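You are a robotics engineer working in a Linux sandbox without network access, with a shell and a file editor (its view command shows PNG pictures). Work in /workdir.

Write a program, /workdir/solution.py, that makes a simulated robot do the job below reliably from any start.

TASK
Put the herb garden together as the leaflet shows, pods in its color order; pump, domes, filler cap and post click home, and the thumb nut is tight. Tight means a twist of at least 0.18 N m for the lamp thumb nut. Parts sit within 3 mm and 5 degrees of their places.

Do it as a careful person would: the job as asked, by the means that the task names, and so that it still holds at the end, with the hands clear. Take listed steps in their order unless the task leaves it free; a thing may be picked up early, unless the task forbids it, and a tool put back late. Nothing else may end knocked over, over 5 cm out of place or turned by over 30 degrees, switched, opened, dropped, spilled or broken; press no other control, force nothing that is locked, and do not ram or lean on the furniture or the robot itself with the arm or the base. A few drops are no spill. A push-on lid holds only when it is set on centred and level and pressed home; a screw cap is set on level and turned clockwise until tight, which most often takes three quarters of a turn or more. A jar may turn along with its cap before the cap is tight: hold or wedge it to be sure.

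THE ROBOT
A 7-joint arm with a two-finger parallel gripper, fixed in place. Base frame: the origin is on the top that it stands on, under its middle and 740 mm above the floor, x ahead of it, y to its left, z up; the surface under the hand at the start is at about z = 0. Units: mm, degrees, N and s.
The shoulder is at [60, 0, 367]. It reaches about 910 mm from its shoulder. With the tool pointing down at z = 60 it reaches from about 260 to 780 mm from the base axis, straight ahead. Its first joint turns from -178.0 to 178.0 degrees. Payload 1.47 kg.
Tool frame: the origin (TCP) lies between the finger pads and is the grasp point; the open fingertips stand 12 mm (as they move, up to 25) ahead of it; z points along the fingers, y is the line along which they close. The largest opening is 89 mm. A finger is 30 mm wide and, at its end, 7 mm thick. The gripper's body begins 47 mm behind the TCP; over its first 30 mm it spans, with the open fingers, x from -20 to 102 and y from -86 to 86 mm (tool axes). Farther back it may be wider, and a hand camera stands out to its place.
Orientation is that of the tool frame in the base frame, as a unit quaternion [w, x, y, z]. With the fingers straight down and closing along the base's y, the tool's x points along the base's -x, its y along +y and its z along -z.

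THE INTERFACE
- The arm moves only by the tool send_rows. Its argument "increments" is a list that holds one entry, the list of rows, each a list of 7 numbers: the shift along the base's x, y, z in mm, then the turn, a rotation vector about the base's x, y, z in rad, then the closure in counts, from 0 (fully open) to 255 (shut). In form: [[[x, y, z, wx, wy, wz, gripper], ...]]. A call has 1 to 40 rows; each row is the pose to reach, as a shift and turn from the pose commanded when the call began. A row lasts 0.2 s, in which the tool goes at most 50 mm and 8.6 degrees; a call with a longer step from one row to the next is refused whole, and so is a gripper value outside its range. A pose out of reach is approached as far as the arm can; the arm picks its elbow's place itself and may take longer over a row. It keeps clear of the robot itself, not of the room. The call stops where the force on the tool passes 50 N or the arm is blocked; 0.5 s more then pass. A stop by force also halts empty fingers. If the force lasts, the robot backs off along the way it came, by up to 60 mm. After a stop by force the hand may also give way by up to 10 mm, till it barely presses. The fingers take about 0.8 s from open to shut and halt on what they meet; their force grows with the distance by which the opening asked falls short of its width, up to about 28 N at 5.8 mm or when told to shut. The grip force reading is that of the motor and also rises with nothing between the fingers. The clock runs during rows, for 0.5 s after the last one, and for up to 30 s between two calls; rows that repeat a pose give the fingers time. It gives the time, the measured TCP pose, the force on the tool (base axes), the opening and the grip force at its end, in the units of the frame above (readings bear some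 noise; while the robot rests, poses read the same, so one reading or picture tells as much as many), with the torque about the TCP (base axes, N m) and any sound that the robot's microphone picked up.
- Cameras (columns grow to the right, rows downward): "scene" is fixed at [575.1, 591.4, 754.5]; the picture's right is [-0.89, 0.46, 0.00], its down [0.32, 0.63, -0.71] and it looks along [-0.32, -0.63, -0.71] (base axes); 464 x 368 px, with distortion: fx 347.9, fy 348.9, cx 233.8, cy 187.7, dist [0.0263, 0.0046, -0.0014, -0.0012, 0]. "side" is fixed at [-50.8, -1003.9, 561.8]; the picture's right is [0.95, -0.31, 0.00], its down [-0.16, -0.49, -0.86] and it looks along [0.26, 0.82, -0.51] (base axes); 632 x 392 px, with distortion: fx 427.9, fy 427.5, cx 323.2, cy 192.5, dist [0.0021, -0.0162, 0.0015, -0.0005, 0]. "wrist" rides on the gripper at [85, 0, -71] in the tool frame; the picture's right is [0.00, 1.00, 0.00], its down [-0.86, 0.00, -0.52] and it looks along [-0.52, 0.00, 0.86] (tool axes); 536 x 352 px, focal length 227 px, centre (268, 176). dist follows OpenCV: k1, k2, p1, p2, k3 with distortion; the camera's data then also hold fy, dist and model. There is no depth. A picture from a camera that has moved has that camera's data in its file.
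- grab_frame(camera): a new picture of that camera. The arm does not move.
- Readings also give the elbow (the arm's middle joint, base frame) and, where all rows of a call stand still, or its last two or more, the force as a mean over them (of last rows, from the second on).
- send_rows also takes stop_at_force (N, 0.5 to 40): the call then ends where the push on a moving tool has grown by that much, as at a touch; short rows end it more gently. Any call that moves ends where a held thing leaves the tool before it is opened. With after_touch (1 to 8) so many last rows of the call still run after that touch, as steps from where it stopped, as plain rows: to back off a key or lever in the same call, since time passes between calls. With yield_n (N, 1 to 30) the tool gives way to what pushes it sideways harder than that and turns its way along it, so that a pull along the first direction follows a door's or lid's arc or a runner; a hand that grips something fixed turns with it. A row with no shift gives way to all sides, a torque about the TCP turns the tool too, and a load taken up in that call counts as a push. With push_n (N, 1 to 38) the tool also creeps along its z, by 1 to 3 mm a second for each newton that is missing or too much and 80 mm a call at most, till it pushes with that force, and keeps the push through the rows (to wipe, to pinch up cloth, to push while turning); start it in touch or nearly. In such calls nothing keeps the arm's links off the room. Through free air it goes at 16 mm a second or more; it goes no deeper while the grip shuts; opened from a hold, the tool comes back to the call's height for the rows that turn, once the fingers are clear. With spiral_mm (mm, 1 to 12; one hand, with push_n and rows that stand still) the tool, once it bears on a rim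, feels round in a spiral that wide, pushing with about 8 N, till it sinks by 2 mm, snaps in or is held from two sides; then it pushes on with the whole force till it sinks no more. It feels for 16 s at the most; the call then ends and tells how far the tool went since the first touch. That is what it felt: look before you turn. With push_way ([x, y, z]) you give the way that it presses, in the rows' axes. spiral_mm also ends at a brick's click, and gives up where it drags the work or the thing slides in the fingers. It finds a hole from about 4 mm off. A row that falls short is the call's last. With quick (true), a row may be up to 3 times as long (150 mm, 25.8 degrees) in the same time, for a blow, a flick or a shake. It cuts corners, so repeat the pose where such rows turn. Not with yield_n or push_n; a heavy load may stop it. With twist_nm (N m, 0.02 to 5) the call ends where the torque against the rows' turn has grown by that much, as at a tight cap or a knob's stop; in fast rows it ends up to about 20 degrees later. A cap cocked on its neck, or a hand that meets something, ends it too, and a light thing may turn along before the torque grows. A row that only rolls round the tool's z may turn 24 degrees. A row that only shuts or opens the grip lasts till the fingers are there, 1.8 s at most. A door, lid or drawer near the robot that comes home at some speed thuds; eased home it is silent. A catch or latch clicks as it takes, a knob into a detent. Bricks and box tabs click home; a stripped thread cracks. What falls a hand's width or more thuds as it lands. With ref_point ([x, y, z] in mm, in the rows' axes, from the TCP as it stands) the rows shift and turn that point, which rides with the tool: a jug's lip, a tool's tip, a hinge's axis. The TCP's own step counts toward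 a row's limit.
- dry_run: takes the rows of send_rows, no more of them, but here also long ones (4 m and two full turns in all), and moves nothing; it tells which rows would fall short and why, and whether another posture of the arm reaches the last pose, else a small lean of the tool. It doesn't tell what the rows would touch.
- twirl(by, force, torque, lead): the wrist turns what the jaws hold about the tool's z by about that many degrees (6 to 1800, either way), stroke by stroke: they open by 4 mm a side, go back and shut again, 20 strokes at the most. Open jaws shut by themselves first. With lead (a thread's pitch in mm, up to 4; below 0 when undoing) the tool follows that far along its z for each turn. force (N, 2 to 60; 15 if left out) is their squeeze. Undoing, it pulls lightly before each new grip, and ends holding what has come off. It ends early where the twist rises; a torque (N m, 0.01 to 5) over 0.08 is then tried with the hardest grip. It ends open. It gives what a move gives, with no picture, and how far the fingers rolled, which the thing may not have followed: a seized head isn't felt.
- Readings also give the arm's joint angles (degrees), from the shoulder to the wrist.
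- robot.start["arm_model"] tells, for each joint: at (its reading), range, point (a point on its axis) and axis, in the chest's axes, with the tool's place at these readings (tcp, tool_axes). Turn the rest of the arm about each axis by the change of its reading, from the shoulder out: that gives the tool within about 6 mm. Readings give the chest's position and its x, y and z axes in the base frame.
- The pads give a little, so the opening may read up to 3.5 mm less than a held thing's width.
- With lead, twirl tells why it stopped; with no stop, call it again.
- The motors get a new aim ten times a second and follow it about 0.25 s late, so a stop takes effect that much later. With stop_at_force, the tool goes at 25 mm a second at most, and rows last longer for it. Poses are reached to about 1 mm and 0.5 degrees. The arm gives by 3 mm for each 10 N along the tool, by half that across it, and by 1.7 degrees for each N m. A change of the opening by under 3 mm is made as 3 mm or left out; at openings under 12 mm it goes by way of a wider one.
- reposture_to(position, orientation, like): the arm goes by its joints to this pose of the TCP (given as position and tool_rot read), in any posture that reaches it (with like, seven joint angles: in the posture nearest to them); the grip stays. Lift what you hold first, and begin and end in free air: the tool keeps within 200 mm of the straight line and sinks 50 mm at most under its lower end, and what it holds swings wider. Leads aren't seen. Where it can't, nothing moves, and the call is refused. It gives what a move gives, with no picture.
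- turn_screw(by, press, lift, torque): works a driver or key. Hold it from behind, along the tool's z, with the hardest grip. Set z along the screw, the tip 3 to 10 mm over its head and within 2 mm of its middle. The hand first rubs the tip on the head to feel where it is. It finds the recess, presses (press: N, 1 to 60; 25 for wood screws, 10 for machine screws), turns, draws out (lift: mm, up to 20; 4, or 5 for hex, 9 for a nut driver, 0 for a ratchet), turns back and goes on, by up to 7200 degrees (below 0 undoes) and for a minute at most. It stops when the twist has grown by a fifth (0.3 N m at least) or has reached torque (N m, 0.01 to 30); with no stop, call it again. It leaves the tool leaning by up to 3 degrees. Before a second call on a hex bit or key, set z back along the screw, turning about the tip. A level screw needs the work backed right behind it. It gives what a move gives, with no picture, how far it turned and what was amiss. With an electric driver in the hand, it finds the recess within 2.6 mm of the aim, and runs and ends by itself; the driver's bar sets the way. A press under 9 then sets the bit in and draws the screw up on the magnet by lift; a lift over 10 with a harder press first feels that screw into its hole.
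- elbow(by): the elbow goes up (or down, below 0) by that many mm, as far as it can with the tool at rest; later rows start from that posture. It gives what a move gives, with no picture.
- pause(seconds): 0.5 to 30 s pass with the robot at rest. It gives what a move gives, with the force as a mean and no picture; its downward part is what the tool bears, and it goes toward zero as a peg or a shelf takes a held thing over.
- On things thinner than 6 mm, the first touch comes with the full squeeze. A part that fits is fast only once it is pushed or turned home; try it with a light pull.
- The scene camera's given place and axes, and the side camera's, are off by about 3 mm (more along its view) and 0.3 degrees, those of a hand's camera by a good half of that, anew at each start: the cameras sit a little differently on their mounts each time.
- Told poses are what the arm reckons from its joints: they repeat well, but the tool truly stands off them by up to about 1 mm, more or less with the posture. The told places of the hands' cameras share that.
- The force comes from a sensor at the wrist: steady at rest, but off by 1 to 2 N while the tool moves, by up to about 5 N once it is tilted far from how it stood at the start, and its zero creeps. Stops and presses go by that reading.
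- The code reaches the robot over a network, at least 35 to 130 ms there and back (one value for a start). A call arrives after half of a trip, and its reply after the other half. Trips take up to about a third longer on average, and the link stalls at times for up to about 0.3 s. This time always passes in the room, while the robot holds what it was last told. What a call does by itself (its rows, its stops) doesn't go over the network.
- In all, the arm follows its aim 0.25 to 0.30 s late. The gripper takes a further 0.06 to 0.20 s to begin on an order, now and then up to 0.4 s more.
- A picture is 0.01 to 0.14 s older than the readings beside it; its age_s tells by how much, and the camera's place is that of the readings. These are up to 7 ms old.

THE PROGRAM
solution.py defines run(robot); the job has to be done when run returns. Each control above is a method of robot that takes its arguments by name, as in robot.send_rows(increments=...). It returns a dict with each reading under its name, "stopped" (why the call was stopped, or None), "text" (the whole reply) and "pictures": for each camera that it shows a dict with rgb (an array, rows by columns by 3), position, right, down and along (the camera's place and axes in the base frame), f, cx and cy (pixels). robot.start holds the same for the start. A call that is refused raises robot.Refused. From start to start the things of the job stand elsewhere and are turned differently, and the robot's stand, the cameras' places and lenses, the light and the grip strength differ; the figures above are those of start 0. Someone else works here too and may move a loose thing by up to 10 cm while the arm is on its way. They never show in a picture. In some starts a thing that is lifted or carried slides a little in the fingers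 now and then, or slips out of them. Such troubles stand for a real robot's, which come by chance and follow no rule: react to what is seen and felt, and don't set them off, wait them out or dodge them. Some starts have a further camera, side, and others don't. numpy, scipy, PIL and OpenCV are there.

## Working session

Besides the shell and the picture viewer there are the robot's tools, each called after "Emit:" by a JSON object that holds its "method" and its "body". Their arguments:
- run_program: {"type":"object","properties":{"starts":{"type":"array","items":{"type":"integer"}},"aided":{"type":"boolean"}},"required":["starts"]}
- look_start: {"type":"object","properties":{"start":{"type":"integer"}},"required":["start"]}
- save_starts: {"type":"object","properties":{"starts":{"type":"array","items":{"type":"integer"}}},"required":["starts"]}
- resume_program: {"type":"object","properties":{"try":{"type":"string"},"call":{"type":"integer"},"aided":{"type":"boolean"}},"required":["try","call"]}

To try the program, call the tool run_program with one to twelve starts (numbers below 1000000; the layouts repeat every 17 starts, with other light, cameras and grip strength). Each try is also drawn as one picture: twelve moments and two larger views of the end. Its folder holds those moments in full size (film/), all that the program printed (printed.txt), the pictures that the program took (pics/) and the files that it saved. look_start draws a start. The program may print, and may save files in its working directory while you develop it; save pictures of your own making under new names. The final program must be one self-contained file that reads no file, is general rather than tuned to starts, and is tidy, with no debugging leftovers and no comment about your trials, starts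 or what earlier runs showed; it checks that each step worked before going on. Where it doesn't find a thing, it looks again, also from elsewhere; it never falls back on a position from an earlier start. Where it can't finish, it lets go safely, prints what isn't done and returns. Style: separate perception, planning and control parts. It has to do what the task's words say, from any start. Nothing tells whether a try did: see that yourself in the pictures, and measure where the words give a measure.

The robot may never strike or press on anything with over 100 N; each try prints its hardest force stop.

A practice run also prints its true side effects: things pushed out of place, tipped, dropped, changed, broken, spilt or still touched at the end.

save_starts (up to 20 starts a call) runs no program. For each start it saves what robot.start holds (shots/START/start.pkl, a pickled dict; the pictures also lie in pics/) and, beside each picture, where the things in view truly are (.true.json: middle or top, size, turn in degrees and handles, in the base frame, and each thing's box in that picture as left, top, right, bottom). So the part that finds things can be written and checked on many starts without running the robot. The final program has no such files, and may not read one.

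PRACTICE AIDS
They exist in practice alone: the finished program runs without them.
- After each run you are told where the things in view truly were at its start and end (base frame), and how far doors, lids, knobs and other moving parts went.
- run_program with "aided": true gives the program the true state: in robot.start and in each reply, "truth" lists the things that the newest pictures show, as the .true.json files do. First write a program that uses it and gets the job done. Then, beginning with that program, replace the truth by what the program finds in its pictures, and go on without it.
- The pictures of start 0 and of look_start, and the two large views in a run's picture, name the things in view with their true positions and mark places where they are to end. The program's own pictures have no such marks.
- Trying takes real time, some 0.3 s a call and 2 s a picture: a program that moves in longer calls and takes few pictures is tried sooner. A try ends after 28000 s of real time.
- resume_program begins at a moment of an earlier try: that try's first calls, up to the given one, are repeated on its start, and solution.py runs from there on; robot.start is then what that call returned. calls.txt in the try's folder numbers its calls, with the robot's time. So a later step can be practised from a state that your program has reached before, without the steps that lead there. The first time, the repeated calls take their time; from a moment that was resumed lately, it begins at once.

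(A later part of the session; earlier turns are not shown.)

Emit:
{"method": "run_program", "body": {"starts": [231,232,233,235,236,237,238,239]}}

```text
start 231: the program ran to its end; ended at 1649 s after 916 calls; force stops 0; side effects: none; picture: runs/050_start231/film.png
truly, at the start (base frame, mm): herb garden tank middle [182.0, -276.0, 44.0], turned 8.0 degrees; planting deck middle [302.0, 8.0, 18.0], turned 2.0 degrees; grow basket middle [191.0, -455.0, 29.0], turned 7.0 degrees; basil seed pod middle [251.0, -662.0, 32.0], turned 103.0 degrees; grow basket middle [544.0, -528.0, 29.0], turned 30.0 degrees; chive seed pod middle [192.0, -689.0, 32.0], turned 130.0 degrees; grow basket middle [186.0, -590.0, 29.0], turned 6.0 degrees; dill seed pod middle [381.0, -745.0, 32.0], turned -32.0 degrees; grow basket middle [-16.0, -572.0, 29.0], turned 151.0 degrees; thyme seed pod middle [255.0, -499.0, 32.0], turned 27.0 degrees; water gauge middle [412.0, -519.0, 57.0], turned -79.0 degrees; grow lamp middle [427.0, -259.0, 12.0], turned -94.0 degrees; water pump middle [101.0, -492.0, 20.0], turned 81.0 degrees; grow dome middle [232.0, 214.0, 19.0], turned -45.0 degrees; grow dome middle [195.0, -124.0, 19.0], turned 100.0 degrees; grow dome middle [322.0, 143.0, 19.0], turned 29.0 degrees
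truly, at the end (base frame, mm): herb garden tank middle [183.0, -276.0, 44.0], turned 8.0 degrees; planting deck middle [185.0, -292.0, 97.0], turned 8.0 degrees; grow basket middle [74.0, -286.0, 79.0], turned 51.0 degrees; basil seed pod middle [73.0, -286.0, 86.0], turned 133.0 degrees; grow basket middle [289.0, -256.0, 79.0], turned -38.0 degrees; chive seed pod middle [146.0, -276.0, 86.0], turned -72.0 degrees; grow basket middle [219.0, -266.0, 79.0], turned -153.0 degrees; dill seed pod middle [220.0, -266.0, 86.0], turned -57.0 degrees; grow basket middle [146.0, -276.0, 79.0], turned 9.0 degrees; thyme seed pod middle [289.0, -256.0, 86.0], turned 65.0 degrees; water gauge middle [84.0, -343.0, 81.0], turned -75.0 degrees; grow lamp middle [177.0, -245.0, 232.0], turned 7.0 degrees; water pump middle [186.0, -297.0, 31.0], turned 8.0 degrees; grow dome middle [219.0, -266.0, 114.0], turned -22.0 degrees; grow dome middle [289.0, -256.0, 114.0], turned 78.0 degrees; grow dome middle [146.0, -276.0, 114.0], turned 22.0 degrees
thumb nut: the nut does not go onto the stud
The herb garden is put together.

start 232: the program ran to its end; ended at 1281 s after 687 calls; force stops 0; side effects: none; picture: runs/050_start232/film.png
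truly, at the start (base frame, mm): herb garden tank middle [327.0, 64.0, 44.0], turned -46.0 degrees; planting deck middle [176.0, 256.0, 18.0], turned 46.0 degrees; grow basket middle [406.0, -167.0, 29.0], turned 99.0 degrees; basil seed pod middle [558.0, -258.0, 32.0], turned -74.0 degrees; grow basket middle [750.0, -331.0, 29.0], turned -139.0 degrees; chive seed pod middle [619.0, -357.0, 32.0], turned 105.0 degrees; grow basket middle [748.0, 53.0, 29.0], turned 110.0 degrees; dill seed pod middle [452.0, -233.0, 32.0], turned 65.0 degrees; grow basket middle [695.0, -265.0, 29.0], turned -72.0 degrees; thyme seed pod middle [592.0, 52.0, 32.0], turned -41.0 degrees; water gauge middle [670.0, -66.0, 57.0], turned -43.0 degrees; grow lamp middle [463.0, 159.0, 12.0], turned -43.0 degrees; water pump middle [512.0, -210.0, 20.0], turned -40.0 degrees; grow dome middle [144.0, 379.0, 19.0], turned -47.0 degrees; grow dome middle [-66.0, 249.0, 19.0], turned -158.0 degrees; grow dome middle [303.0, 454.0, 19.0], turned 139.0 degrees
truly, at the end (base frame, mm): herb garden tank middle [326.0, 64.0, 44.0], turned -46.0 degrees; planting deck middle [314.0, 54.0, 97.0], turned -46.0 degrees; grow basket middle [255.0, 147.0, 79.0], turned -52.0 degrees; basil seed pod middle [254.0, 147.0, 86.0], turned 44.0 degrees; grow basket middle [404.0, -9.0, 79.0], turned 161.0 degrees; chive seed pod middle [305.0, 95.0, 86.0], turned 113.0 degrees; grow basket middle [356.0, 42.0, 79.0], turned -121.0 degrees; dill seed pod middle [355.0, 43.0, 86.0], turned 142.0 degrees; grow basket middle [305.0, 95.0, 79.0], turned 30.0 degrees; thyme seed pod middle [403.0, -8.0, 86.0], turned -57.0 degrees; water gauge middle [214.0, 107.0, 81.0], turned 70.0 degrees; grow lamp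 middle [348.0, 87.0, 232.0], turned -47.0 degrees; water pump middle [311.0, 50.0, 31.0], turned -46.0 degrees; grow dome middle [255.0, 147.0, 114.0], turned -79.0 degrees; grow dome middle [404.0, -9.0, 114.0], turned 111.0 degrees; grow dome middle [305.0, 95.0, 114.0], turned -11.0 degrees
basket 3: the jaws shut to 0 mm instead of 40 mm
The herb garden is put together.

start 233: the program ran to its end; ended at 1329 s after 748 calls; force stops 0; side effects: none; picture: runs/050_start233/film.png
truly, at the start (base frame, mm): herb garden tank middle [264.0, -197.0, 44.0], turned -81.0 degrees; planting deck middle [315.0, 65.0, 18.0], turned 0.0 degrees; grow basket middle [172.0, -507.0, 29.0], turned 177.0 degrees; basil seed pod middle [121.0, -253.0, 32.0], turned 21.0 degrees; grow basket middle [541.0, -539.0, 29.0], turned -27.0 degrees; chive seed pod middle [316.0, -690.0, 32.0], turned 52.0 degrees; grow basket middle [87.0, -502.0, 29.0], turned 60.0 degrees; dill seed pod middle [201.0, -602.0, 32.0], turned -1.0 degrees; grow basket middle [469.0, -627.0, 29.0], turned 95.0 degrees; thyme seed pod middle [231.0, -530.0, 32.0], turned 179.0 degrees; water gauge middle [398.0, -533.0, 57.0], turned -90.0 degrees; grow lamp middle [440.0, -182.0, 12.0], turned -87.0 degrees; water pump middle [208.0, -424.0, 20.0], turned 125.0 degrees; grow dome middle [470.0, 218.0, 19.0], turned 78.0 degrees; grow dome middle [234.0, 275.0, 19.0], turned -144.0 degrees; grow dome middle [396.0, 182.0, 19.0], turned -76.0 degrees
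truly, at the end (base frame, mm): herb garden tank middle [264.0, -197.0, 44.0], turned -81.0 degrees; planting deck middle [248.0, -200.0, 97.0], turned -81.0 degrees; grow basket middle [265.0, -160.0, 79.0], turned -82.0 degrees; basil seed pod middle [253.0, -88.0, 86.0], turned 75.0 degrees; grow basket middle [276.0, -232.0, 79.0], turned -168.0 degrees; chive seed pod middle [266.0, -161.0, 86.0], turned -59.0 degrees; grow basket middle [254.0, -89.0, 79.0], turned 114.0 degrees; dill seed pod middle [277.0, -232.0, 86.0], turned 8.0 degrees; grow basket middle [288.0, -304.0, 79.0], turned 178.0 degrees; thyme seed pod middle [287.0, -303.0, 86.0], turned -157.0 degrees; water gauge middle [197.0, -99.0, 81.0], turned 39.0 degrees; grow lamp middle [295.0, -191.0, 232.0], turned -81.0 degrees; water pump middle [243.0, -200.0, 31.0], turned -81.0 degrees; grow dome middle [254.0, -89.0, 114.0], turned 28.0 degrees; grow dome middle [276.0, -232.0, 114.0], turned 118.0 degrees; grow dome middle [265.0, -160.0, 114.0], turned -172.0 degrees
deck: the fingers met something on their way to the part
The herb garden is put together.

start 235: the program ran to its end; ended at 1219 s after 698 calls; force stops 0; side effects: none; picture: runs/050_start235/film.png
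truly, at the start (base frame, mm): herb garden tank middle [270.0, -245.0, 44.0], turned -91.0 degrees; planting deck middle [297.0, 16.0, 18.0], turned -3.0 degrees; grow basket middle [-9.0, -439.0, 29.0], turned 30.0 degrees; basil seed pod middle [451.0, -674.0, 32.0], turned 33.0 degrees; grow basket middle [77.0, -673.0, 29.0], turned 58.0 degrees; chive seed pod middle [74.0, -545.0, 32.0], turned -90.0 degrees; grow basket middle [575.0, -603.0, 29.0], turned -24.0 degrees; dill seed pod middle [498.0, -562.0, 32.0], turned -50.0 degrees; grow basket middle [231.0, -727.0, 29.0], turned 40.0 degrees; thyme seed pod middle [394.0, -690.0, 32.0], turned 54.0 degrees; water gauge middle [398.0, -568.0, 57.0], turned -88.0 degrees; grow lamp middle [427.0, -308.0, 12.0], turned -92.0 degrees; water pump middle [124.0, -383.0, 20.0], turned -108.0 degrees; grow dome middle [188.0, 149.0, 19.0], turned -92.0 degrees; grow dome middle [270.0, 187.0, 19.0], turned 9.0 degrees; grow dome middle [366.0, 147.0, 19.0], turned 99.0 degrees
truly, at the end (base frame, mm): herb garden tank middle [270.0, -245.0, 44.0], turned -91.0 degrees; planting deck middle [254.0, -245.0, 97.0], turned -92.0 degrees; grow basket middle [279.0, -138.0, 79.0], turned 29.0 degrees; basil seed pod middle [278.0, -138.0, 86.0], turned -118.0 degrees; grow basket middle [277.0, -210.0, 79.0], turned 146.0 degrees; chive seed pod middle [278.0, -211.0, 86.0], turned -91.0 degrees; grow basket middle [273.0, -354.0, 79.0], turned 96.0 degrees; dill seed pod middle [274.0, -283.0, 86.0], turned 174.0 degrees; grow basket middle [274.0, -282.0, 79.0], turned 173.0 degrees; thyme seed pod middle [273.0, -355.0, 86.0], turned 159.0 degrees; water gauge middle [222.0, -136.0, 81.0], turned 48.0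 degrees; grow lamp middle [301.0, -246.0, 232.0], turned -92.0 degrees; water pump middle [249.0, -244.0, 31.0], turned 89.0 degrees; grow dome middle [273.0, -354.0, 114.0], turned 163.0 degrees; grow dome middle [274.0, -282.0, 114.0], turned -49.0 degrees; grow dome middle [277.0, -210.0, 114.0], turned -38.0 degrees
The herb garden is put together.

start 236: the program ran to its end; ended at 1289 s after 731 calls; force stops 0; side effects: none; picture: runs/050_start236/film.png
truly, at the start (base frame, mm): herb garden tank middle [275.0, -200.0, 44.0], turned -89.0 degrees; planting deck middle [291.0, 66.0, 18.0], turned -3.0 degrees; grow basket middle [-16.0, -477.0, 29.0], turned -136.0 degrees; basil seed pod middle [369.0, -744.0, 32.0], turned 90.0 degrees; grow basket middle [535.0, -590.0, 29.0], turned -140.0 degrees; chive seed pod middle [277.0, -723.0, 32.0], turned 170.0 degrees; grow basket middle [-30.0, -285.0, 29.0], turned -12.0 degrees; dill seed pod middle [449.0, -603.0, 32.0], turned -163.0 degrees; grow basket middle [109.0, -550.0, 29.0], turned -139.0 degrees; thyme seed pod middle [237.0, -458.0, 32.0], turned -127.0 degrees; water gauge middle [408.0, -518.0, 57.0], turned -82.0 degrees; grow lamp middle [444.0, -196.0, 12.0], turned -88.0 degrees; water pump middle [183.0, -526.0, 20.0], turned 82.0 degrees; grow dome middle [337.0, 289.0, 19.0], turned -38.0 degrees; grow dome middle [357.0, 203.0, 19.0], turned -155.0 degrees; grow dome middle [425.0, 317.0, 19.0], turned 81.0 degrees
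truly, at the end (base frame, mm): herb garden tank middle [275.0, -200.0, 44.0], turned -89.0 degrees; planting deck middle [259.0, -201.0, 97.0], turned -89.0 degrees; grow basket middle [280.0, -94.0, 79.0], turned -74.0 degrees; basil seed pod middle [280.0, -94.0, 86.0], turned 17.0 degrees; grow basket middle [284.0, -309.0, 79.0], turned -33.0 degrees; chive seed pod middle [281.0, -166.0, 86.0], turned 95.0 degrees; grow basket middle [282.0, -237.0, 79.0], turned 46.0 degrees; dill seed pod middle [282.0, -239.0, 86.0], turned 2.0 degrees; grow basket middle [281.0, -165.0, 79.0], turned -4.0 degrees; thyme seed pod middle [284.0, -309.0, 86.0], turned -97.0 degrees; water gauge middle [222.0, -93.0, 81.0], turned 34.0 degrees; grow lamp middle [307.0, -198.0, 232.0], turned -90.0 degrees; water pump middle [254.0, -200.0, 31.0], turned -89.0 degrees; grow dome middle [280.0, -94.0, 114.0], turned -125.0 degrees; grow dome middle [282.0, -237.0, 114.0], turned 102.0 degrees; grow dome middle [281.0, -165.0, 114.0], turned -158.0 degrees
The herb garden is put together.

start 237: the program ran to its end; ended at 1438 s after 739 calls; force stops 0; side effects: none; picture: runs/050_start237/film.png
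truly, at the start (base frame, mm): herb garden tank middle [280.0, -97.0, 44.0], turned -93.0 degrees; planting deck middle [237.0, 165.0, 18.0], turned -2.0 degrees; grow basket middle [123.0, -164.0, 29.0], turned 65.0 degrees; basil seed pod middle [474.0, -420.0, 32.0], turned 49.0 degrees; grow basket middle [200.0, -455.0, 29.0], turned -43.0 degrees; chive seed pod middle [447.0, -478.0, 32.0], turned -72.0 degrees; grow basket middle [146.0, -258.0, 29.0], turned -8.0 degrees; dill seed pod middle [424.0, -606.0, 32.0], turned -90.0 degrees; grow basket middle [265.0, -632.0, 29.0], turned 120.0 degrees; thyme seed pod middle [134.0, -539.0, 32.0], turned 25.0 degrees; water gauge middle [397.0, -397.0, 57.0], turned -95.0 degrees; grow lamp middle [438.0, -96.0, 12.0], turned -91.0 degrees; water pump middle [224.0, -368.0, 20.0], turned -143.0 degrees; grow dome middle [375.0, 354.0, 19.0], turned -126.0 degrees; grow dome middle [178.0, 330.0, 19.0], turned -114.0 degrees; grow dome middle [233.0, 405.0, 19.0], turned 93.0 degrees
truly, at the end (base frame, mm): herb garden tank middle [279.0, -97.0, 44.0], turned -93.0 degrees; planting deck middle [263.0, -95.0, 97.0], turned -93.0 degrees; grow basket middle [279.0, -205.0, 79.0], turned 49.0 degrees; basil seed pod middle [292.0, 12.0, 86.0], turned 74.0 degrees; grow basket middle [292.0, 11.0, 79.0], turned 12.0 degrees; chive seed pod middle [287.0, -61.0, 86.0], turned -61.0 degrees; grow basket middle [287.0, -61.0, 79.0], turned 93.0 degrees; dill seed pod middle [283.0, -134.0, 86.0], turned 71.0 degrees; grow basket middle [283.0, -133.0, 79.0], turned 57.0 degrees; thyme seed pod middle [279.0, -205.0, 86.0], turned -68.0 degrees; water gauge middle [235.0, 14.0, 81.0], turned -38.0 degrees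; grow lamp middle [311.0, -98.0, 232.0], turned -94.0 degrees; water pump middle [258.0, -96.0, 31.0], turned -94.0 degrees; grow dome middle [287.0, -61.0, 114.0], turned 142.0 degrees; grow dome middle [283.0, -133.0, 114.0], turned -87.0 degrees; grow dome middle [292.0, 11.0, 114.0], turned 26.0 degrees
basket 4: the jaws shut to 0 mm instead of 40 mm
The herb garden is put together.

start 238: the program ran to its end; ended at 3567 s after 1734 calls; force stops 0; side effects: none; picture: runs/050_start238/film.png
truly, at the start (base frame, mm): herb garden tank middle [250.0, -92.0, 44.0], turned -84.0 degrees; planting deck middle [315.0, 165.0, 18.0], turned 0.0 degrees; grow basket middle [-5.0, -373.0, 29.0], turned -31.0 degrees; basil seed pod middle [396.0, -467.0, 32.0], turned 131.0 degrees; grow basket middle [165.0, -299.0, 29.0], turned -177.0 degrees; chive seed pod middle [558.0, -347.0, 32.0], turned -111.0 degrees; grow basket middle [129.0, -492.0, 29.0], turned -76.0 degrees; dill seed pod middle [62.0, -473.0, 32.0], turned 69.0 degrees; grow basket middle [222.0, -417.0, 29.0], turned 53.0 degrees; thyme seed pod middle [137.0, -605.0, 32.0], turned 112.0 degrees; water gauge middle [397.0, -383.0, 57.0], turned -94.0 degrees; grow lamp middle [438.0, -95.0, 12.0], turned -95.0 degrees; water pump middle [101.0, -229.0, 20.0], turned -152.0 degrees; grow dome middle [203.0, 290.0, 19.0], turned -69.0 degrees; grow dome middle [314.0, 334.0, 19.0], turned -168.0 degrees; grow dome middle [435.0, 313.0, 19.0], turned 102.0 degrees
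truly, at the end (base frame, mm): herb garden tank middle [250.0, -90.0, 44.0], turned -84.0 degrees; planting deck middle [234.0, -92.0, 97.0], turned -85.0 degrees; grow basket middle [252.0, -53.0, 79.0], turned 63.0 degrees; basil seed pod middle [245.0, 18.0, 86.0], turned -178.0 degrees; grow basket middle [266.0, -197.0, 79.0], turned -172.0 degrees; chive seed pod middle [251.0, -54.0, 86.0], turned -47.0 degrees; grow basket middle [259.0, -126.0, 79.0], turned -22.0 degrees; dill seed pod middle [259.0, -126.0, 86.0], turned 136.0 degrees; grow basket middle [245.0, 19.0, 79.0], turned 110.0 degrees; thyme seed pod middle [265.0, -197.0, 86.0], turned 58.0 degrees; water gauge middle [190.0, 12.0, 81.0], turned -46.0 degrees; grow lamp middle [282.0, -87.0, 232.0], turned -85.0 degrees; water pump middle [229.0, -92.0, 31.0], turned 96.0 degrees; grow dome middle [259.0, -126.0, 114.0], turned -174.0 degrees; grow dome middle [245.0, 19.0, 114.0], turned -90.0 degrees; grow dome middle [252.0, -53.0, 114.0], turned 17.0 degrees
deck: the garden is not where it was
deck: the part has left the fingers
deck: the part has left the fingers
dome 1: the part does not click and stands 1.8 mm above its seat
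dome 1: the part does not click and stands 1.9 mm above its seat
dome 1: the part does not click and stands 2.1 mm above its seat
dome 1: the part does not click and stands 2.2 mm above its seat
dome 1: the part does not click and stands 1.9 mm above its seat
dome 1: the part is not where it was
dome 1: the part does not click and stands 2.1 mm above its seat
dome 1: the part does not click and stands 1.8 mm above its seat
dome 1: the part does not click and stands 1.8 mm above its seat
dome 1: the part does not click and stands 2.1 mm above its seat
The herb garden is put together.

start 239: the program ran to its end; ended at 1645 s after 848 calls; force stops 0; side effects: hg block tipped; picture: runs/050_start239/film.png
truly, at the start (base frame, mm): herb garden tank middle [413.0, -7.0, 44.0], turned -44.0 degrees; planting deck middle [256.0, 214.0, 18.0], turned 50.0 degrees; grow basket middle [494.0, -366.0, 29.0], turned -99.0 degrees; basil seed pod middle [853.0, -187.0, 32.0], turned 165.0 degrees; grow basket middle [282.0, -138.0, 29.0], turned -11.0 degrees; chive seed pod middle [422.0, -195.0, 32.0], turned 116.0 degrees; grow basket middle [605.0, -245.0, 29.0], turned -54.0 degrees; dill seed pod middle [805.0, -253.0, 32.0], turned -149.0 degrees; grow basket middle [750.0, -435.0, 29.0], turned 48.0 degrees; thyme seed pod middle [779.0, 4.0, 32.0], turned -132.0 degrees; water gauge middle [721.0, -157.0, 57.0], turned -50.0 degrees; grow lamp middle [535.0, 97.0, 12.0], turned -45.0 degrees; water pump middle [641.0, -388.0, 20.0], turned 134.0 degrees; grow dome middle [103.0, 401.0, 19.0], turned 59.0 degrees; grow dome middle [93.0, 258.0, 19.0], turned 173.0 degrees; grow dome middle [153.0, 320.0, 19.0], turned -41.0 degrees
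truly, at the end (base frame, mm): herb garden tank middle [413.0, -7.0, 44.0], turned -44.0 degrees; planting deck middle [402.0, -18.0, 97.0], turned -44.0 degrees; grow basket middle [496.0, -78.0, 79.0], turned -54.0 degrees; basil seed pod middle [340.0, 73.0, 86.0], turned 110.0 degrees; grow basket middle [392.0, 23.0, 79.0], turned 20.0 degrees; chive seed pod middle [393.0, 23.0, 86.0], turned 42.0 degrees; grow basket middle [340.0, 72.0, 79.0], turned -143.0 degrees; dill seed pod middle [882.0, -269.0, 14.0], turned 51.0 degrees; grow basket middle [444.0, -28.0, 79.0], turned 169.0 degrees; thyme seed pod middle [779.0, 4.0, 32.0], turned -132.0 degrees; water gauge middle [798.0, -254.0, 23.0], turned 62.0 degrees; grow lamp middle [535.0, 97.0, 12.0], turned -45.0 degrees; water pump middle [398.0, -22.0, 31.0], turned 136.0 degrees; grow dome middle [103.0, 401.0, 19.0], turned 59.0 degrees; grow dome middle [93.0, 258.0, 19.0], turned 173.0 degrees; grow dome middle [153.0, 320.0, 19.0], turned -41.0 degrees
green pod: the fingers met something on their way to the part
yellow pod: the part is not where it was
yellow pod: no part for it can be found and reached
yellow pod: no part for it can be found and reached
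yellow pod: no part for it can be found and reached
yellow pod: no part for it can be found and reached
yellow pod: no part for it can be found and reached
yellow pod: no part for it can be found and reached
yellow pod: no part for it can be found and reached
yellow pod: no part for it can be found and reached
yellow pod: no part for it can be found and reached
yellow pod: no part for it can be found and reached
yellow pod: no part for it can be found and reached
Not done: yellow pod, red pod, dome 1, dome 2, dome 3, dome 4, gauge, filler cap, post, lamp, thumb nut.
```

```bash
cd /workdir; f=runs/050_start239/log.txt; awk '/plan green pod/{p=1} p' $f | cut -c1-170 | head -90
```

```text
[ 431  599] plan green pod ('1.9 tilt 32 at', [854.0, -186.0], 'stage lean 0', 'lean 0')
[ 438  605]   sight pic 67 green pod m0.58 s0.80 n43 d [-0.1 -0.2] 0.0
[ 446  612]   feel False off [ 0.8 -0.2 25.6] z101.7 F[1. 1. 2.] w45.1 : the force on the
[ 446  612] PRINT green pod: the fingers met something on their way to the part
[ 446  612]  look_for green pod [ 853.5 -186.6   32. ]
[ 453  623]    cand pic 69 2 views green pod m0.56 s0.73 [ 853. -187.   32.] lean 0
[ 453  623]    cand pic 69 2 views green pod m0.55 s0.73 [ 853. -187.   32.] lean 0
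[ 453  623]    cand pic 69 2 views green pod m0.17 s0.22 [ 874. -247.   32.] lean 180
[ 465  636]    cand pic 71 4 views green pod m0.60 s0.69 [ 853. -187.   32.] lean 0
[ 465  636]    cand pic 71 4 views green pod m0.60 s0.69 [ 853. -187.   32.] lean 0
[ 465  636]  looked; lack ['thumb nut', 'gauge', 'post', 'holder']
[ 465  640] plan green pod ('2.2 tilt 32 at', [853.0, -187.0], 'stage lean 0', 'lean 0')
[ 475  647]   sight pic 72 green pod m0.70 s0.70 n91 d [ 0.4 -0.5] 0.0
[ 480  650]   feel True off [0.4 0.9 0.2] z76.3 F[-1.  1.  1.] w46.0 
[ 483  654]   grasp z75.8 F[-0.  1.  1.] w29.5 
[ 493  666]   slide [-0.8 -0.5 -0.1] [0.2 0.3 0. ] s0.87 n122
[ 498  672]   feel True off [0.1 0.3 0.3] z96.3 F[-0.  0. -0.] w29.5 
[ 503  677]   feel False off [-0.1  0.3  8. ] z76.0 F[-1.  1.  0.] w29.5 : the force on the
[ 506  681] plan green pod ('0.3 tilt 0 at', [465.0, -315.0], '', 'lean 0')
[ 510  685]   sight pic 76 green pod m0.32 s0.79 n87 d [1.1 0.1] 0.0
[ 515  688]   feel True off [-0.2  0.7 -0.4] z78.8 F[-0.  0.  0.] w46.4 
[ 518  690]   grasp z79.8 F[-1.  0.  0.] w30.0 
[ 525  700]   slide [0.6 0.1 0.3] [-0.2 -0.7  0. ] s0.78 n122
[ 525  701]   garden pic 79 True s0.65 n532 tank [-0.2  0.5] 0.1 base [0.3 0.2]
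[ 530  705]   feel True off [-0.  -0.3  0.1] z191.1 F[-0.  0.  0.] w30.0 
[ 539  718]   feel False off [-0.   0.5  2.1] z132.6 F[-0.  1.  1.] w30.0 : the force on the
[ 542  723]   garden pic 80 True s0.57 n296 tank [-0.3 -0. ] 0.1 base [-0.3 -0. ]
[ 542  723]   sight pic 80 green pod m0.91 s0.64 n38 d [-0.5  1.1] 0.0
[ 542  724] plan purple pod ('0.0 tilt 0 at', [422.0, -194.0], '', 'lean 0')
[ 547  728]   sight pic 81 purple pod m0.41 s0.83 n87 d [-0.8  0.1] 0.0
[ 552  731]   feel True off [ 0.2 -0.5  0.1] z79.3 F[-0.  1.  0.] w46.8 
[ 555  734]   grasp z79.3 F[-1.  1.  0.] w30.0 
[ 564  745]   slide [-1.1  0.3  0.4] [0.2 0.6 0. ] s0.70 n132
[ 564  746]   garden pic 84 True s0.59 n696 tank [ 0.3 -0.2] -0.2 base [0.5 0. ]
[ 569  750]   feel True off [-0.6 -0.4 -0.1] z190.3 F[-0.  1.  0.] w30.0 
[ 577  763]   feel False off [0.7 0.2 3.3] z133.2 F[-1.  0.  1.] w30.0 : the force on the
[ 580  766]   garden pic 85 True s0.53 n419 tank [ 0.5 -0.2] -0.1 base [ 0.5 -0.2]
[ 580  766]   sight pic 85 purple pod m0.89 s0.69 n38 d [0.7 0.1] 0.0
[ 580  769] plan yellow pod ('2.1 tilt 22 at', [806.0, -253.0], '', 'lean 0')
[ 588  775]   sight pic 86 yellow pod m0.00 s0.16 n65 d [-3.3  0.2] 0.0
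[ 588  775] PRINT yellow pod: the part is not where it was
[ 588  775]  look_for yellow pod [ 805.9 -253.1   32. ]
[ 595  783]    cand pic 88 2 views yellow pod m0.26 s0.28 [ 924. -294.   13.] lean 85
[ 595  783]    cand pic 88 2 views yellow pod m-0.27 s0.52 [ 564. -411.   42.] lean 136
[ 595  783]    cand pic 88 2 views yellow pod m0.04 s0.09 [ 677. -277.   62.] lean 180
[ 613  806]    cand pic 95 9 views yellow pod m0.26 s0.57 [ 883. -269.   14.] lean 85
[ 613  806]    cand pic 95 9 views yellow pod m0.29 s0.28 [ 925. -294.   14.] lean 85
[ 613  806]    cand pic 95 9 views yellow pod m0.03 s0.33 [407.  36.  27.] lean 95
[ 628  824]    cand pic 96 10 views yellow pod m0.36 s0.57 [ 883. -269.   14.] lean 85
[ 628  824]    cand pic 96 10 views yellow pod m0.34 s0.57 [ 883. -269.   14.] lean 85
[ 628  824]  looked; lack ['thumb nut', 'gauge', 'post', 'holder']
[ 628  866] plan yellow pod None
[ 628  904] plan yellow pod None
[ 628  904] PRINT yellow pod: no part for it can be found and reached
[ 628  904]  look_for yellow pod [ 882.6 -268.7   13.5]
[ 662  927]    cand pic 97 1 views yellow pod m0.26 s0.19 [ 893. -275.   32.] lean 0
[ 662  927]    cand pic 97 1 views yellow pod m0.08 s0.20 [ 897. -275.   35.] lean 14
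[ 662  927]    cand pic 97 1 views yellow pod m-0.28 s0.20 [ 885. -263.   93.] lean 49
[ 679  946]    cand pic 104 8 views yellow pod m0.27 s0.28 [ 927. -289.   14.] lean 85
[ 679  946]    cand pic 104 8 views yellow pod m0.05 s0.18 [520. 124.  43.] lean 169
[ 679  946]    cand pic 104 8 views yellow pod m-0.33 s0.28 [ 715. -254.  157.] lean 37
[ 704  973]    cand pic 109 13 views yellow pod m0.27 s0.57 [ 883. -269.   13.] lean 85
[ 704  973]    cand pic 109 13 views yellow pod m0.38 s0.27 [ 926. -292.   14.] lean 85
[ 704  973]    cand pic 109 13 views yellow pod m0.08 s0.30 [361.  75. 150.] lean 163
[ 717  987]    cand pic 110 14 views yellow pod m0.26 s0.56 [ 883. -269.   14.] lean 85
[ 717  987]    cand pic 110 14 views yellow pod m0.34 s0.11 [ 913. -263.   14.] lean 85
[ 717  987]  looked; lack ['thumb nut', 'gauge', 'post', 'holder']
[ 717 1032] plan yellow pod None
[ 717 1067] plan yellow pod None
[ 717 1067] PRINT yellow pod: no part for it can be found and reached
[ 717 1067]  look_for yellow pod [ 882.8 -268.8   13.5]
[ 750 1090]    cand pic 111 1 views yellow pod m0.14 s0.60 [ 882. -268.   23.] lean 67
[ 750 1090]    cand pic 111 1 views yellow pod m0.28 s0.14 [ 898. -277.   32.] lean 0
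[ 750 1090]    cand pic 111 1 views yellow pod m-0.41 s0.50 [ 610. -342.  126.] lean 62
[ 759 1100]    cand pic 113 3 views yellow pod m0.30 s0.59 [ 883. -269.   14.] lean 85
[ 759 1100]    cand pic 113 3 views yellow pod m0.25 s0.13 [ 892. -275.   32.] lean 0
[ 759 1100]  looked; lack ['thumb nut', 'gauge', 'post', 'holder']
[ 759 1138] plan yellow pod None
[ 759 1175] plan yellow pod None
[ 759 1175] PRINT yellow pod: no part for it can be found and reached
[ 759 1175]  look_for yellow pod [ 882.6 -268.7   13.5]
[ 791 1198]    cand pic 114 1 views yellow pod m0.08 s0.59 [ 881. -268.   26.] lean 67
[ 791 1198]    cand pic 114 1 views yellow pod m-0.28 s0.42 [ 877. -266.   47.] lean 55
[ 791 1198]    cand pic 114 1 views yellow pod m-0.31 s0.22 [ 878. -264.   98.] lean 11
[ 800 1208]    cand pic 116 3 views yellow pod m0.23 s0.58 [ 882. -269.   14.] lean 85
[ 800 1208]    cand pic 116 3 views yellow pod m0.22 s0.13 [ 891. -275.   32.] lean 0
[ 800 1208]  looked; lack ['thumb nut', 'gauge', 'post', 'holder']
[ 800 1253] plan yellow pod None
[ 800 1289] plan yellow pod None
[ 800 1289] PRINT yellow pod: no part for it can be found and reached
```

View /workdir/runs/050_start239/film.png

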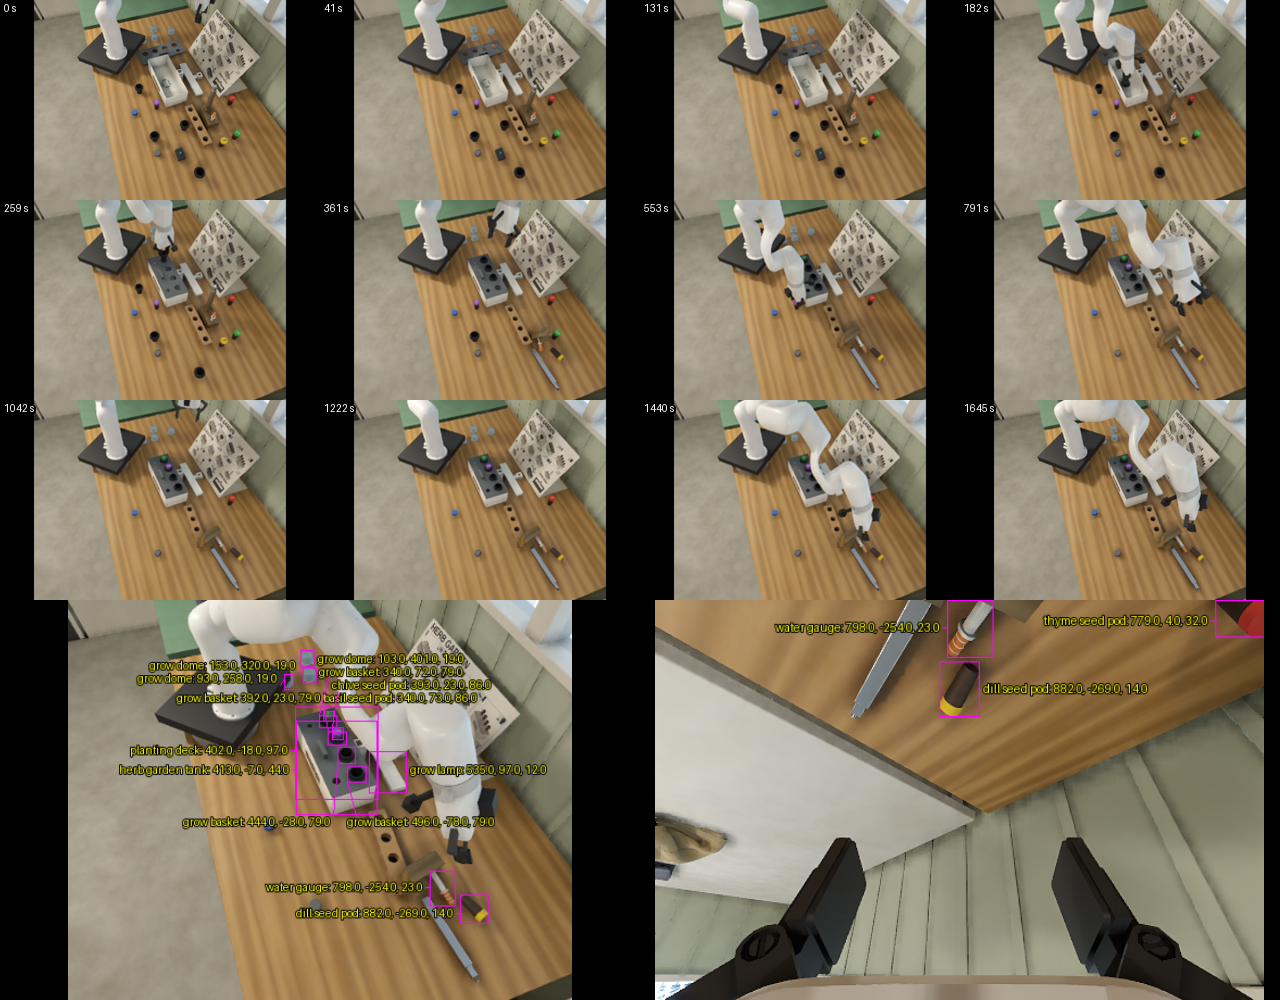

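```bash
cd /workdir && f=runs/050_start239/log.txt; head -12 $f | cut -c1-250; awk '/plan basket 3/{p=1} /plan green/{p=0} p' $f | cut -c1-160; cat src/c_scene.py | sed -n 1,255p
```

```text
[ 116  256] survey 25 pics lack ['basket', 'thumb nut', 'gauge', 'post', 'holder'] ['green pod', 'purple pod', 'yellow pod', 'red pod'] mount [0.18, 1.57, -3.04, -0.04, 0.06, 0.01]
[ 116  256] plan pump ('0.9 tilt 0 at', [641.0, -388.0], '', 'lean 0')
[ 140  273]   sight pic 26 pump m0.62 s0.70 n62 d [-0.1 -0.3] 0.1
[ 145  276]   feel True off [ 0.2 -0.4  0.2] z39.5 F[-0.  0.  0.] w68.0 
[ 148  278]   grasp z39.2 F[-0.  0.  0.] w52.0 
[ 154  288]   slide [-0.2  0.   0.2] [ 0. -0. -0.] s0.57 n74
[ 154  288]   garden pic 29 True s0.72 n261 tank [-0.7 -0.2] -0.0 base [-0.7 -0.2]
[ 162  296]   feel True off [-0.4 -0.6  0.4] z61.4 F[-0.  0. -0.] w52.0 
[ 167  302]   feel False off [ 0.3 -0.2  4.4] z51.4 F[-0.  1.  1.] w52.0 : the force on the
[ 174  311]   bear 22.0 k5.1 moved [-0.5 -0.1  0. ] [[-1,1,3],[-1,1,6],[-2,2,12],[-4,2,15],[-4,2,18],[-3,1,20],[-4,2,22],[0,1,1]]
[ 177  314]   garden pic 30 True s0.64 n146 tank [-0.2 -0. ] -0.0 base [-0.2 -0. ]
[ 177  314]   sight pic 30 pump m0.71 s0.74 n52 d [-0.6 -0.6] 0.2
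[ 310  457] plan basket 3 ('2.9 tilt 32 at', [751.0, -435.0], '', 'lean 0')
[ 315  461]   sight pic 47 basket m0.29 s0.65 n123 d [-0.5 -0.3] 0.0
[ 320  465]   feel True off [-0.3 -0.1 -0.2] z75.3 F[-0.  0.  0.] w55.9 
[ 323  467]   grasp z76.9 F[-1.  1.  2.] w39.1 
[ 332  481]   slide [-0.2  0.2 -0.1] [-0.1 -0.1 -0. ] s0.76 n176
[ 332  482]   garden pic 50 True s0.59 n658 tank [ 0.6 -0.1] -0.1 base [ 0.5 -0.1]
[ 336  486]   feel True off [-0.7  0.2  0. ] z173.5 F[-0.  1. -0.] w39.1 
[ 344  496]   feel False off [ 0.2 -0.   2.5] z127.0 F[-0.  0.  0.] w39.1 : the force on the
[ 346  500]   garden pic 51 True s0.61 n437 tank [ 0.6 -0.1] 0.1 base [ 0.6 -0.1]
[ 346  500]   sight pic 51 basket m0.36 s0.70 n104 d [ 0.2 -0.1] 0.0
[ 346  500]  look_for basket None
[ 369  525]    cand pic 58 7 views basket m0.34 s0.25 [ 487. -368.   31.] lean 40
[ 369  525]    cand pic 58 7 views basket m0.33 s0.21 [ 486. -364.   34.] lean 43
[ 369  525]    cand pic 58 7 views basket m-0.05 s0.27 [543. 104.  32.] lean 79
[ 390  551]    cand pic 61 10 views basket m0.41 s0.42 [ 494. -365.   28.] lean 0
[ 390  551]    cand pic 61 10 views basket m0.39 s0.17 [ 498. -369.   29.] lean 180
[ 390  551]  looked; lack ['thumb nut', 'gauge', 'post', 'holder']
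[ 390  552] plan basket 4 ('0.0 tilt 0 at', [494.0, -365.0], '', 'lean 0')
[ 400  558]   sight pic 62 basket m0.31 s0.58 n128 d [-0.2 -0.1] 0.0
[ 405  562]   feel True off [0.2 0.3 0.2] z70.6 F[-0.  0.  0.] w55.9 
[ 409  565]   grasp z69.8 F[-0.  0.  0.] w39.1 
[ 416  575]   slide [ 0.3 -0.2 -0.1] [-0.1 -0.2  0. ] s0.61 n158
[ 416  576]   garden pic 65 True s0.74 n267 tank [-0.7 -0. ] 0.1 base [-0.7 -0.1]
[ 420  580]   feel True off [ 0.   0.2 -0.9] z165.5 F[-0.  0.  0.] w39.1 
[ 427  591]   feel True off [ 0.5 -0.2  2.6] z120.0 F[-1.  1.  4.] w39.1 
[ 431  596]   garden pic 66 True s0.56 n285 tank [ 0.7 -0. ] 0.1 base [ 0.7 -0. ]
[ 431  596]   sight pic 66 basket m0.52 s0.59 n99 d [ 0.3 -0.1] 0.0


# ---- The whole scene --------------------------------------------------------

def table_outline(views):
    """Corners of the wooden top that the views show."""
    step, line = 10.0, np.arange(-1100.0, 1100.0, 10.0)
    places = np.stack(np.meshgrid(line, line, [0.0]), axis=-1)[:, :, 0]
    wood, seen = np.zeros((2, len(line), len(line)))
    for view in views:
        index = view.index(places)
        wood += view.fit_of(("wood",))[index]
        seen += view.open[index]
    mask = cv2.morphologyEx((wood > 0.5 * seen).astype(np.uint8), cv2.MORPH_OPEN, np.ones((5, 5), np.uint8))
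    patches = cv2.findContours(mask, cv2.RETR_EXTERNAL, cv2.CHAIN_APPROX_SIMPLE)[0]
    if not patches:
        return None
    largest = max(map(cv2.contourArea, patches))
    outline = np.vstack([patch for patch in patches if cv2.contourArea(patch) > 0.25 * largest])
    return cv2.boxPoints(cv2.minAreaRect(outline)) * step + line[0]


def sides_of(corners):
    """Middle, inward normal and length of each side of a convex outline."""
    for a, b in zip(corners, np.roll(corners, 1, axis=0)):
        normal = unit(np.array([a[1] - b[1], b[0] - a[0]]))
        yield (a + b) / 2, normal * np.sign((corners.mean(axis=0) - a) @ normal), np.linalg.norm(b - a)


class Scene:
    """What is known of the table: the fixtures, the loose parts, and the parts that are built in."""

    def __init__(self, outline):
        self.outline = outline
        self.top, self.stand = Thing(TABLE, np.eye(4)), Thing(STAND, np.eye(4))
        long_sides = sorted(sides_of(outline), key=lambda side: -side[2])[:2]
        middle, normal, _ = max(long_sides, key=lambda side: -side[0] @ side[1])
        wall = Thing(WALL, upright(*(middle + 5 * normal), 0, np.degrees(np.arctan2(normal[0], -normal[1]))))
        self.fixtures, self.loose, self.built = [self.top, self.stand, wall], [], []
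        self.shunned = []       # tool poses at which something has gone wrong

    @property
    def things(self):
        return self.fixtures + self.loose + self.built

    @property
    def blinds(self):
        """The things that may hide others."""
        return [thing for thing in self.things if thing.kind not in (TABLE, WALL)]

    def without(self, part):
        """The scene less one part."""
        rest = copy.copy(self)
        rest.loose = [thing for thing in self.loose if thing is not part]
        rest.built = [thing for thing in self.built if thing is not part]
        return rest

    def all_of(self, kind):
        return [thing for thing in self.things if thing.kind is kind]

    def loose_of(self, kind):
        return [part for part in self.loose if part.kind is kind]

    def first(self, kind):
        return next(iter(self.all_of(kind)), None)

    def lacking(self, kinds=tuple(KIT)):
        return [kind for kind in kinds if len(self.all_of(kind)) < KIT[kind]]

    def add(self, thing):
        if thing.kind is TANK:
            self.built.insert(0, thing)
        else:
            (self.loose if thing.kind.bands else self.fixtures).append(thing)
        if thing.kind is LEAFLET:
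            self.fixtures.append(Thing(LEAFLET_PROP, thing.pose @ inverse(LEAFLET.stance)))

    def on_table(self, places, margin=0.0):
        """Which places lie inside the table's outline by at least the margin."""
        depths = [(places[:, :2] - middle) @ normal for middle, normal, _ in sides_of(self.outline)]
        return np.min(depths, axis=0) > margin

    def vacant(self, places):
        """Those of some places that lie on the table, and that no known thing stands on."""
        places = places[self.on_table(places, 5)]
        free = np.ones(len(places), bool)
        for thing in self.blinds:
            if thing.kind not in (RACK, HOLDER, *IN_HOLDER):
                near = free & (np.linalg.norm(places[:, :2] - thing.middle[:2], axis=1) < thing.kind.radius + 3)
                free[near] = thing.distance(places[near] + 8 * UP) > 3
        return places[free]


def credible(sighting):
    return sighting.match > 0.5 and sighting.fit.support > 0.3 and sighting.score > 1.08


def nearness(a, b):
    """Distance between two things; below 0 where they claim the same room."""
    return min(other.distance(carry(one.pose, one.kind.skin)).min() for one, other in ((a, b), (b, a)))


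def gather(scene, kinds, views):
    """Looks for what the scene lacks of some kinds, standing on the table, and adds the most credible sightings."""
    sightings, added = [], []
    for kind in scene.lacking(kinds):
        sightings += search(template_of(kind), views, scene, KIT[kind] - len(scene.all_of(kind)) + 3)
    for sighting in sorted(filter(credible, sightings), key=lambda sighting: -sighting.score):
        if scene.lacking([sighting.thing.kind]) and all(nearness(sighting.thing, thing) > -2 for thing in added):
            added.append(sighting.thing)
            scene.add(sighting.thing)


def best_of(kind, frames, views, others):
    """The one of some rough poses at which a kind lies best on the pictures' edges, with its support."""
    things = [Thing(kind, frame) for frame in frames]
    fits = [align([one], views_of(one, views), others, level_frame(one), level_doubt(one, 4, 5)) for one in things]
    return max(((fit.support, thing) for fit, thing in zip(fits, things)), key=lambda pair: pair[0], default=(0, None))


def find_rack(scene, views):
    """Finds the rack, which is as wooden as the table, by its row of dark holes."""
    holes = [hole.thing.pose[:2, 3] for hole in search(template_of(RACK_HOLE), views, scene, 14) if hole.score > 1]
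    frames, pitch = [], RACK_PLACES[1] - RACK_PLACES[0]
    for a, b in itertools.combinations(holes, 2):
        if abs(np.linalg.norm(b - a) - pitch) < 4:
            heading = np.degrees(np.arctan2(*(b - a)[::-1]))
            frames += [upright(*a, 0, heading) @ upright(-x, 0) for x in RACK_PLACES[:3]]
    support, rack = best_of(RACK, frames, views, scene.blinds)
    if support > 0.3:
        scene.add(rack)


def find_holder(scene, views):
    """Finds the gauge by its orange top, the post by its shiny top nearby, and the holder under the two."""
    best, found, post = 1.3, (), template_of(POST)
    for gauge in search(template_of(GAUGE), views, scene, 4)[:2]:
        frames = [gauge.thing.pose @ upright(0, 0, 0, yaw) @ inverse(IN_HOLDER[GAUGE]) for yaw in range(0, 360, 3)]
        places = np.array([frame[:3, 3] for frame in frames])
        matches = post.match(places, 0, post.sights(places, views, scene.blinds))
        frame = frames[matches.argmax()]
        group = [Thing(HOLDER, frame), Thing(POST, frame @ IN_HOLDER[POST]), gauge.thing]
        fit = align(group, views, scene.blinds, gauge.thing.pose, (1, 1, 0, 0, 0, 6))
        if gauge.score + matches.max() + fit.support > best:
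            best, found = gauge.score + matches.max() + fit.support, group
    for thing in found:
        scene.add(thing)


def find_again(scene, group, views, held=()):
    """Follows a rigid group of things that may have been shoved some way; tells whether the views show it."""
    others = [*(thing for thing in scene.blinds if thing not in group), *held]
    centre, best, motion = pose(group[0].middle), 0.33, None
    for (x, y, _), yaw in itertools.product(grid_of(np.zeros(3), 120, 40), (0, -20, 20)):
        start = centre @ upright(x, y, 0, yaw) @ inverse(centre)
        large = [Thing(thing.kind, start @ thing.pose) for thing in group if thing.kind.radius > 60]
        fit = align(large, views, others, level_frame(large[0]), (24, 24, 0, 0, 0, 11))
        if fit.count > 40 and fit.support > best:
            best, motion = fit.support, large[0].pose @ inverse(group[0].pose)
    for thing in group if motion is not None else ():
        thing.pose = motion @ thing.pose
    return motion is not None


def look_in_holder(scene, views):
    """Finds the gauge or the post back in the holder, wherever that has got to."""
    holder = scene.first(HOLDER)
    inside = [part for part in scene.loose if part.kind in IN_HOLDER and holder.distance(part.pose[None, :3, 3])[0] < 0]
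    if find_again(scene, [holder, *inside], views):
        for kind in scene.lacking(IN_HOLDER):
            sighting = sight_again(scene, Thing(kind, holder.pose @ IN_HOLDER[kind]), views, 2.0)
            if present(sighting):
                scene.add(sighting.thing)


def rest_on_rack(scene, part, views):
    """A part that stands in one of the rack's holes stands on the rack's floor."""
    for rack in scene.all_of(RACK):
        if part.pose[2, 3] < 1 and part.stands and rack.distance(part.pose[None, :3, 3] + 15 * UP)[0] < 0:
            part.pose = raised(part.pose, RACK_FLOOR)
            align([part], views_of(part, views), scene.blinds, level_frame(part), level_doubt(part, 5, 0))


def read_order(views, leaflet):
    """The pods' colours from left to right as the leaflet draws them, or None if they can't be made out."""
    shifts = grid_of(np.zeros(3), 7, 1.0)
    spots = carry(leaflet.pose, shifts[:, None, None] + LEAFLET_PODS[:, None] + grid_of(np.zeros(3), 2, 1.0))
    best, order = 0.45, None
    for view in views:
        index = view.index(spots)
        fits = {colour: view.fit_of((colour,))[index].mean(axis=2) for colour in POD_COLOURS}
        for colours in itertools.permutations(POD_COLOURS):
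            each = np.array([fits[colour][:, place] for place, colour in enumerate(colours)])
            score = (0.5 * each.mean(axis=0) + 0.5 * np.sort(each, axis=0)[1]).max()
            if score > best:
                best, order = score, colours
    return order


def read_table(scene, views, mount):
    """Adds to the scene what it lacks and the views show standing on the table. The camera is calibrated on the
    large things, some of which may only be made out after a first round."""
    for _ in range(2):
        gather(scene, LARGE, views)
        calibrate(mount, [thing for thing in scene.things if thing.kind in (TANK, DECK, LAMP)], views, scene.blinds)
    for leaflet in scene.all_of(LEAFLET):
        align([leaflet], views_of(leaflet, views), scene.blinds, level_frame(leaflet), level_doubt(leaflet, 8, 2))
    if scene.lacking([HOLDER]):
        find_holder(scene, views)
    known = list(scene.loose)
    gather(scene, SMALL, views)
    if scene.lacking([RACK]):
        find_rack(scene, views)
    for part in scene.loose:
        if part not in known:
            rest_on_rack(scene, part, views)


# ---- Measuring again from close by ------------------------------------------

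@functools.lru_cache(maxsize=None)
def fine_skin(kind):
    """Points close together on a kind, and the paint of each; the mouths of holes have none."""
    points, paints = kind.shape.skin(3.0)
    for x, y, radius, _ in kind.shape.bores:
        paints[np.hypot(points[:, 0] - x, points[:, 1] - y) < radius + 2] = None
    return points, paints


def paint_share(thing, views, others):
    """How much of what the views should show of a thing has its paints."""
    points, coats = fine_skin(thing.kind)
    every = len(points) // 1200 + 1
    points, coats, fits = carry(thing.pose, points[::every]), coats[::every], [np.zeros(1)]
    for view in views:
        shown = view.shows(points) & ~hidden_by([thing, *others], thing, points, view.eye)
        fits += [view.fit_of((coat,))[view.index(points[shown & (coats == coat)])] for coat in set(coats) - {None}]
    return float(np.concatenate(fits).mean())


def sight_again(scene, thing, views, shift=4.0):
    """A new sighting of a thing near the place where it is known to be."""
    others, seen = [other for other in scene.blinds if other is not thing], Thing(thing.kind, thing.pose)
    fit = align([seen], views, others, level_frame(seen), level_doubt(seen, shift, shift))
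    return Sighting(seen, paint_share(seen, views, others), fit)


def present(sighting, plain=0.75):
    """Whether a sighting bears out that a thing is where it was thought to be. Where its paints match plainly,
    fewer of its edges have to."""
    painted = sighting.match > 0.2 or sighting.thing.kind is POST
    return painted and sighting.fit.support > (0.3 if sighting.match > plain else 0.42)


def measure_garden(scene, base, point, views, held=(), shift=4.0):
```

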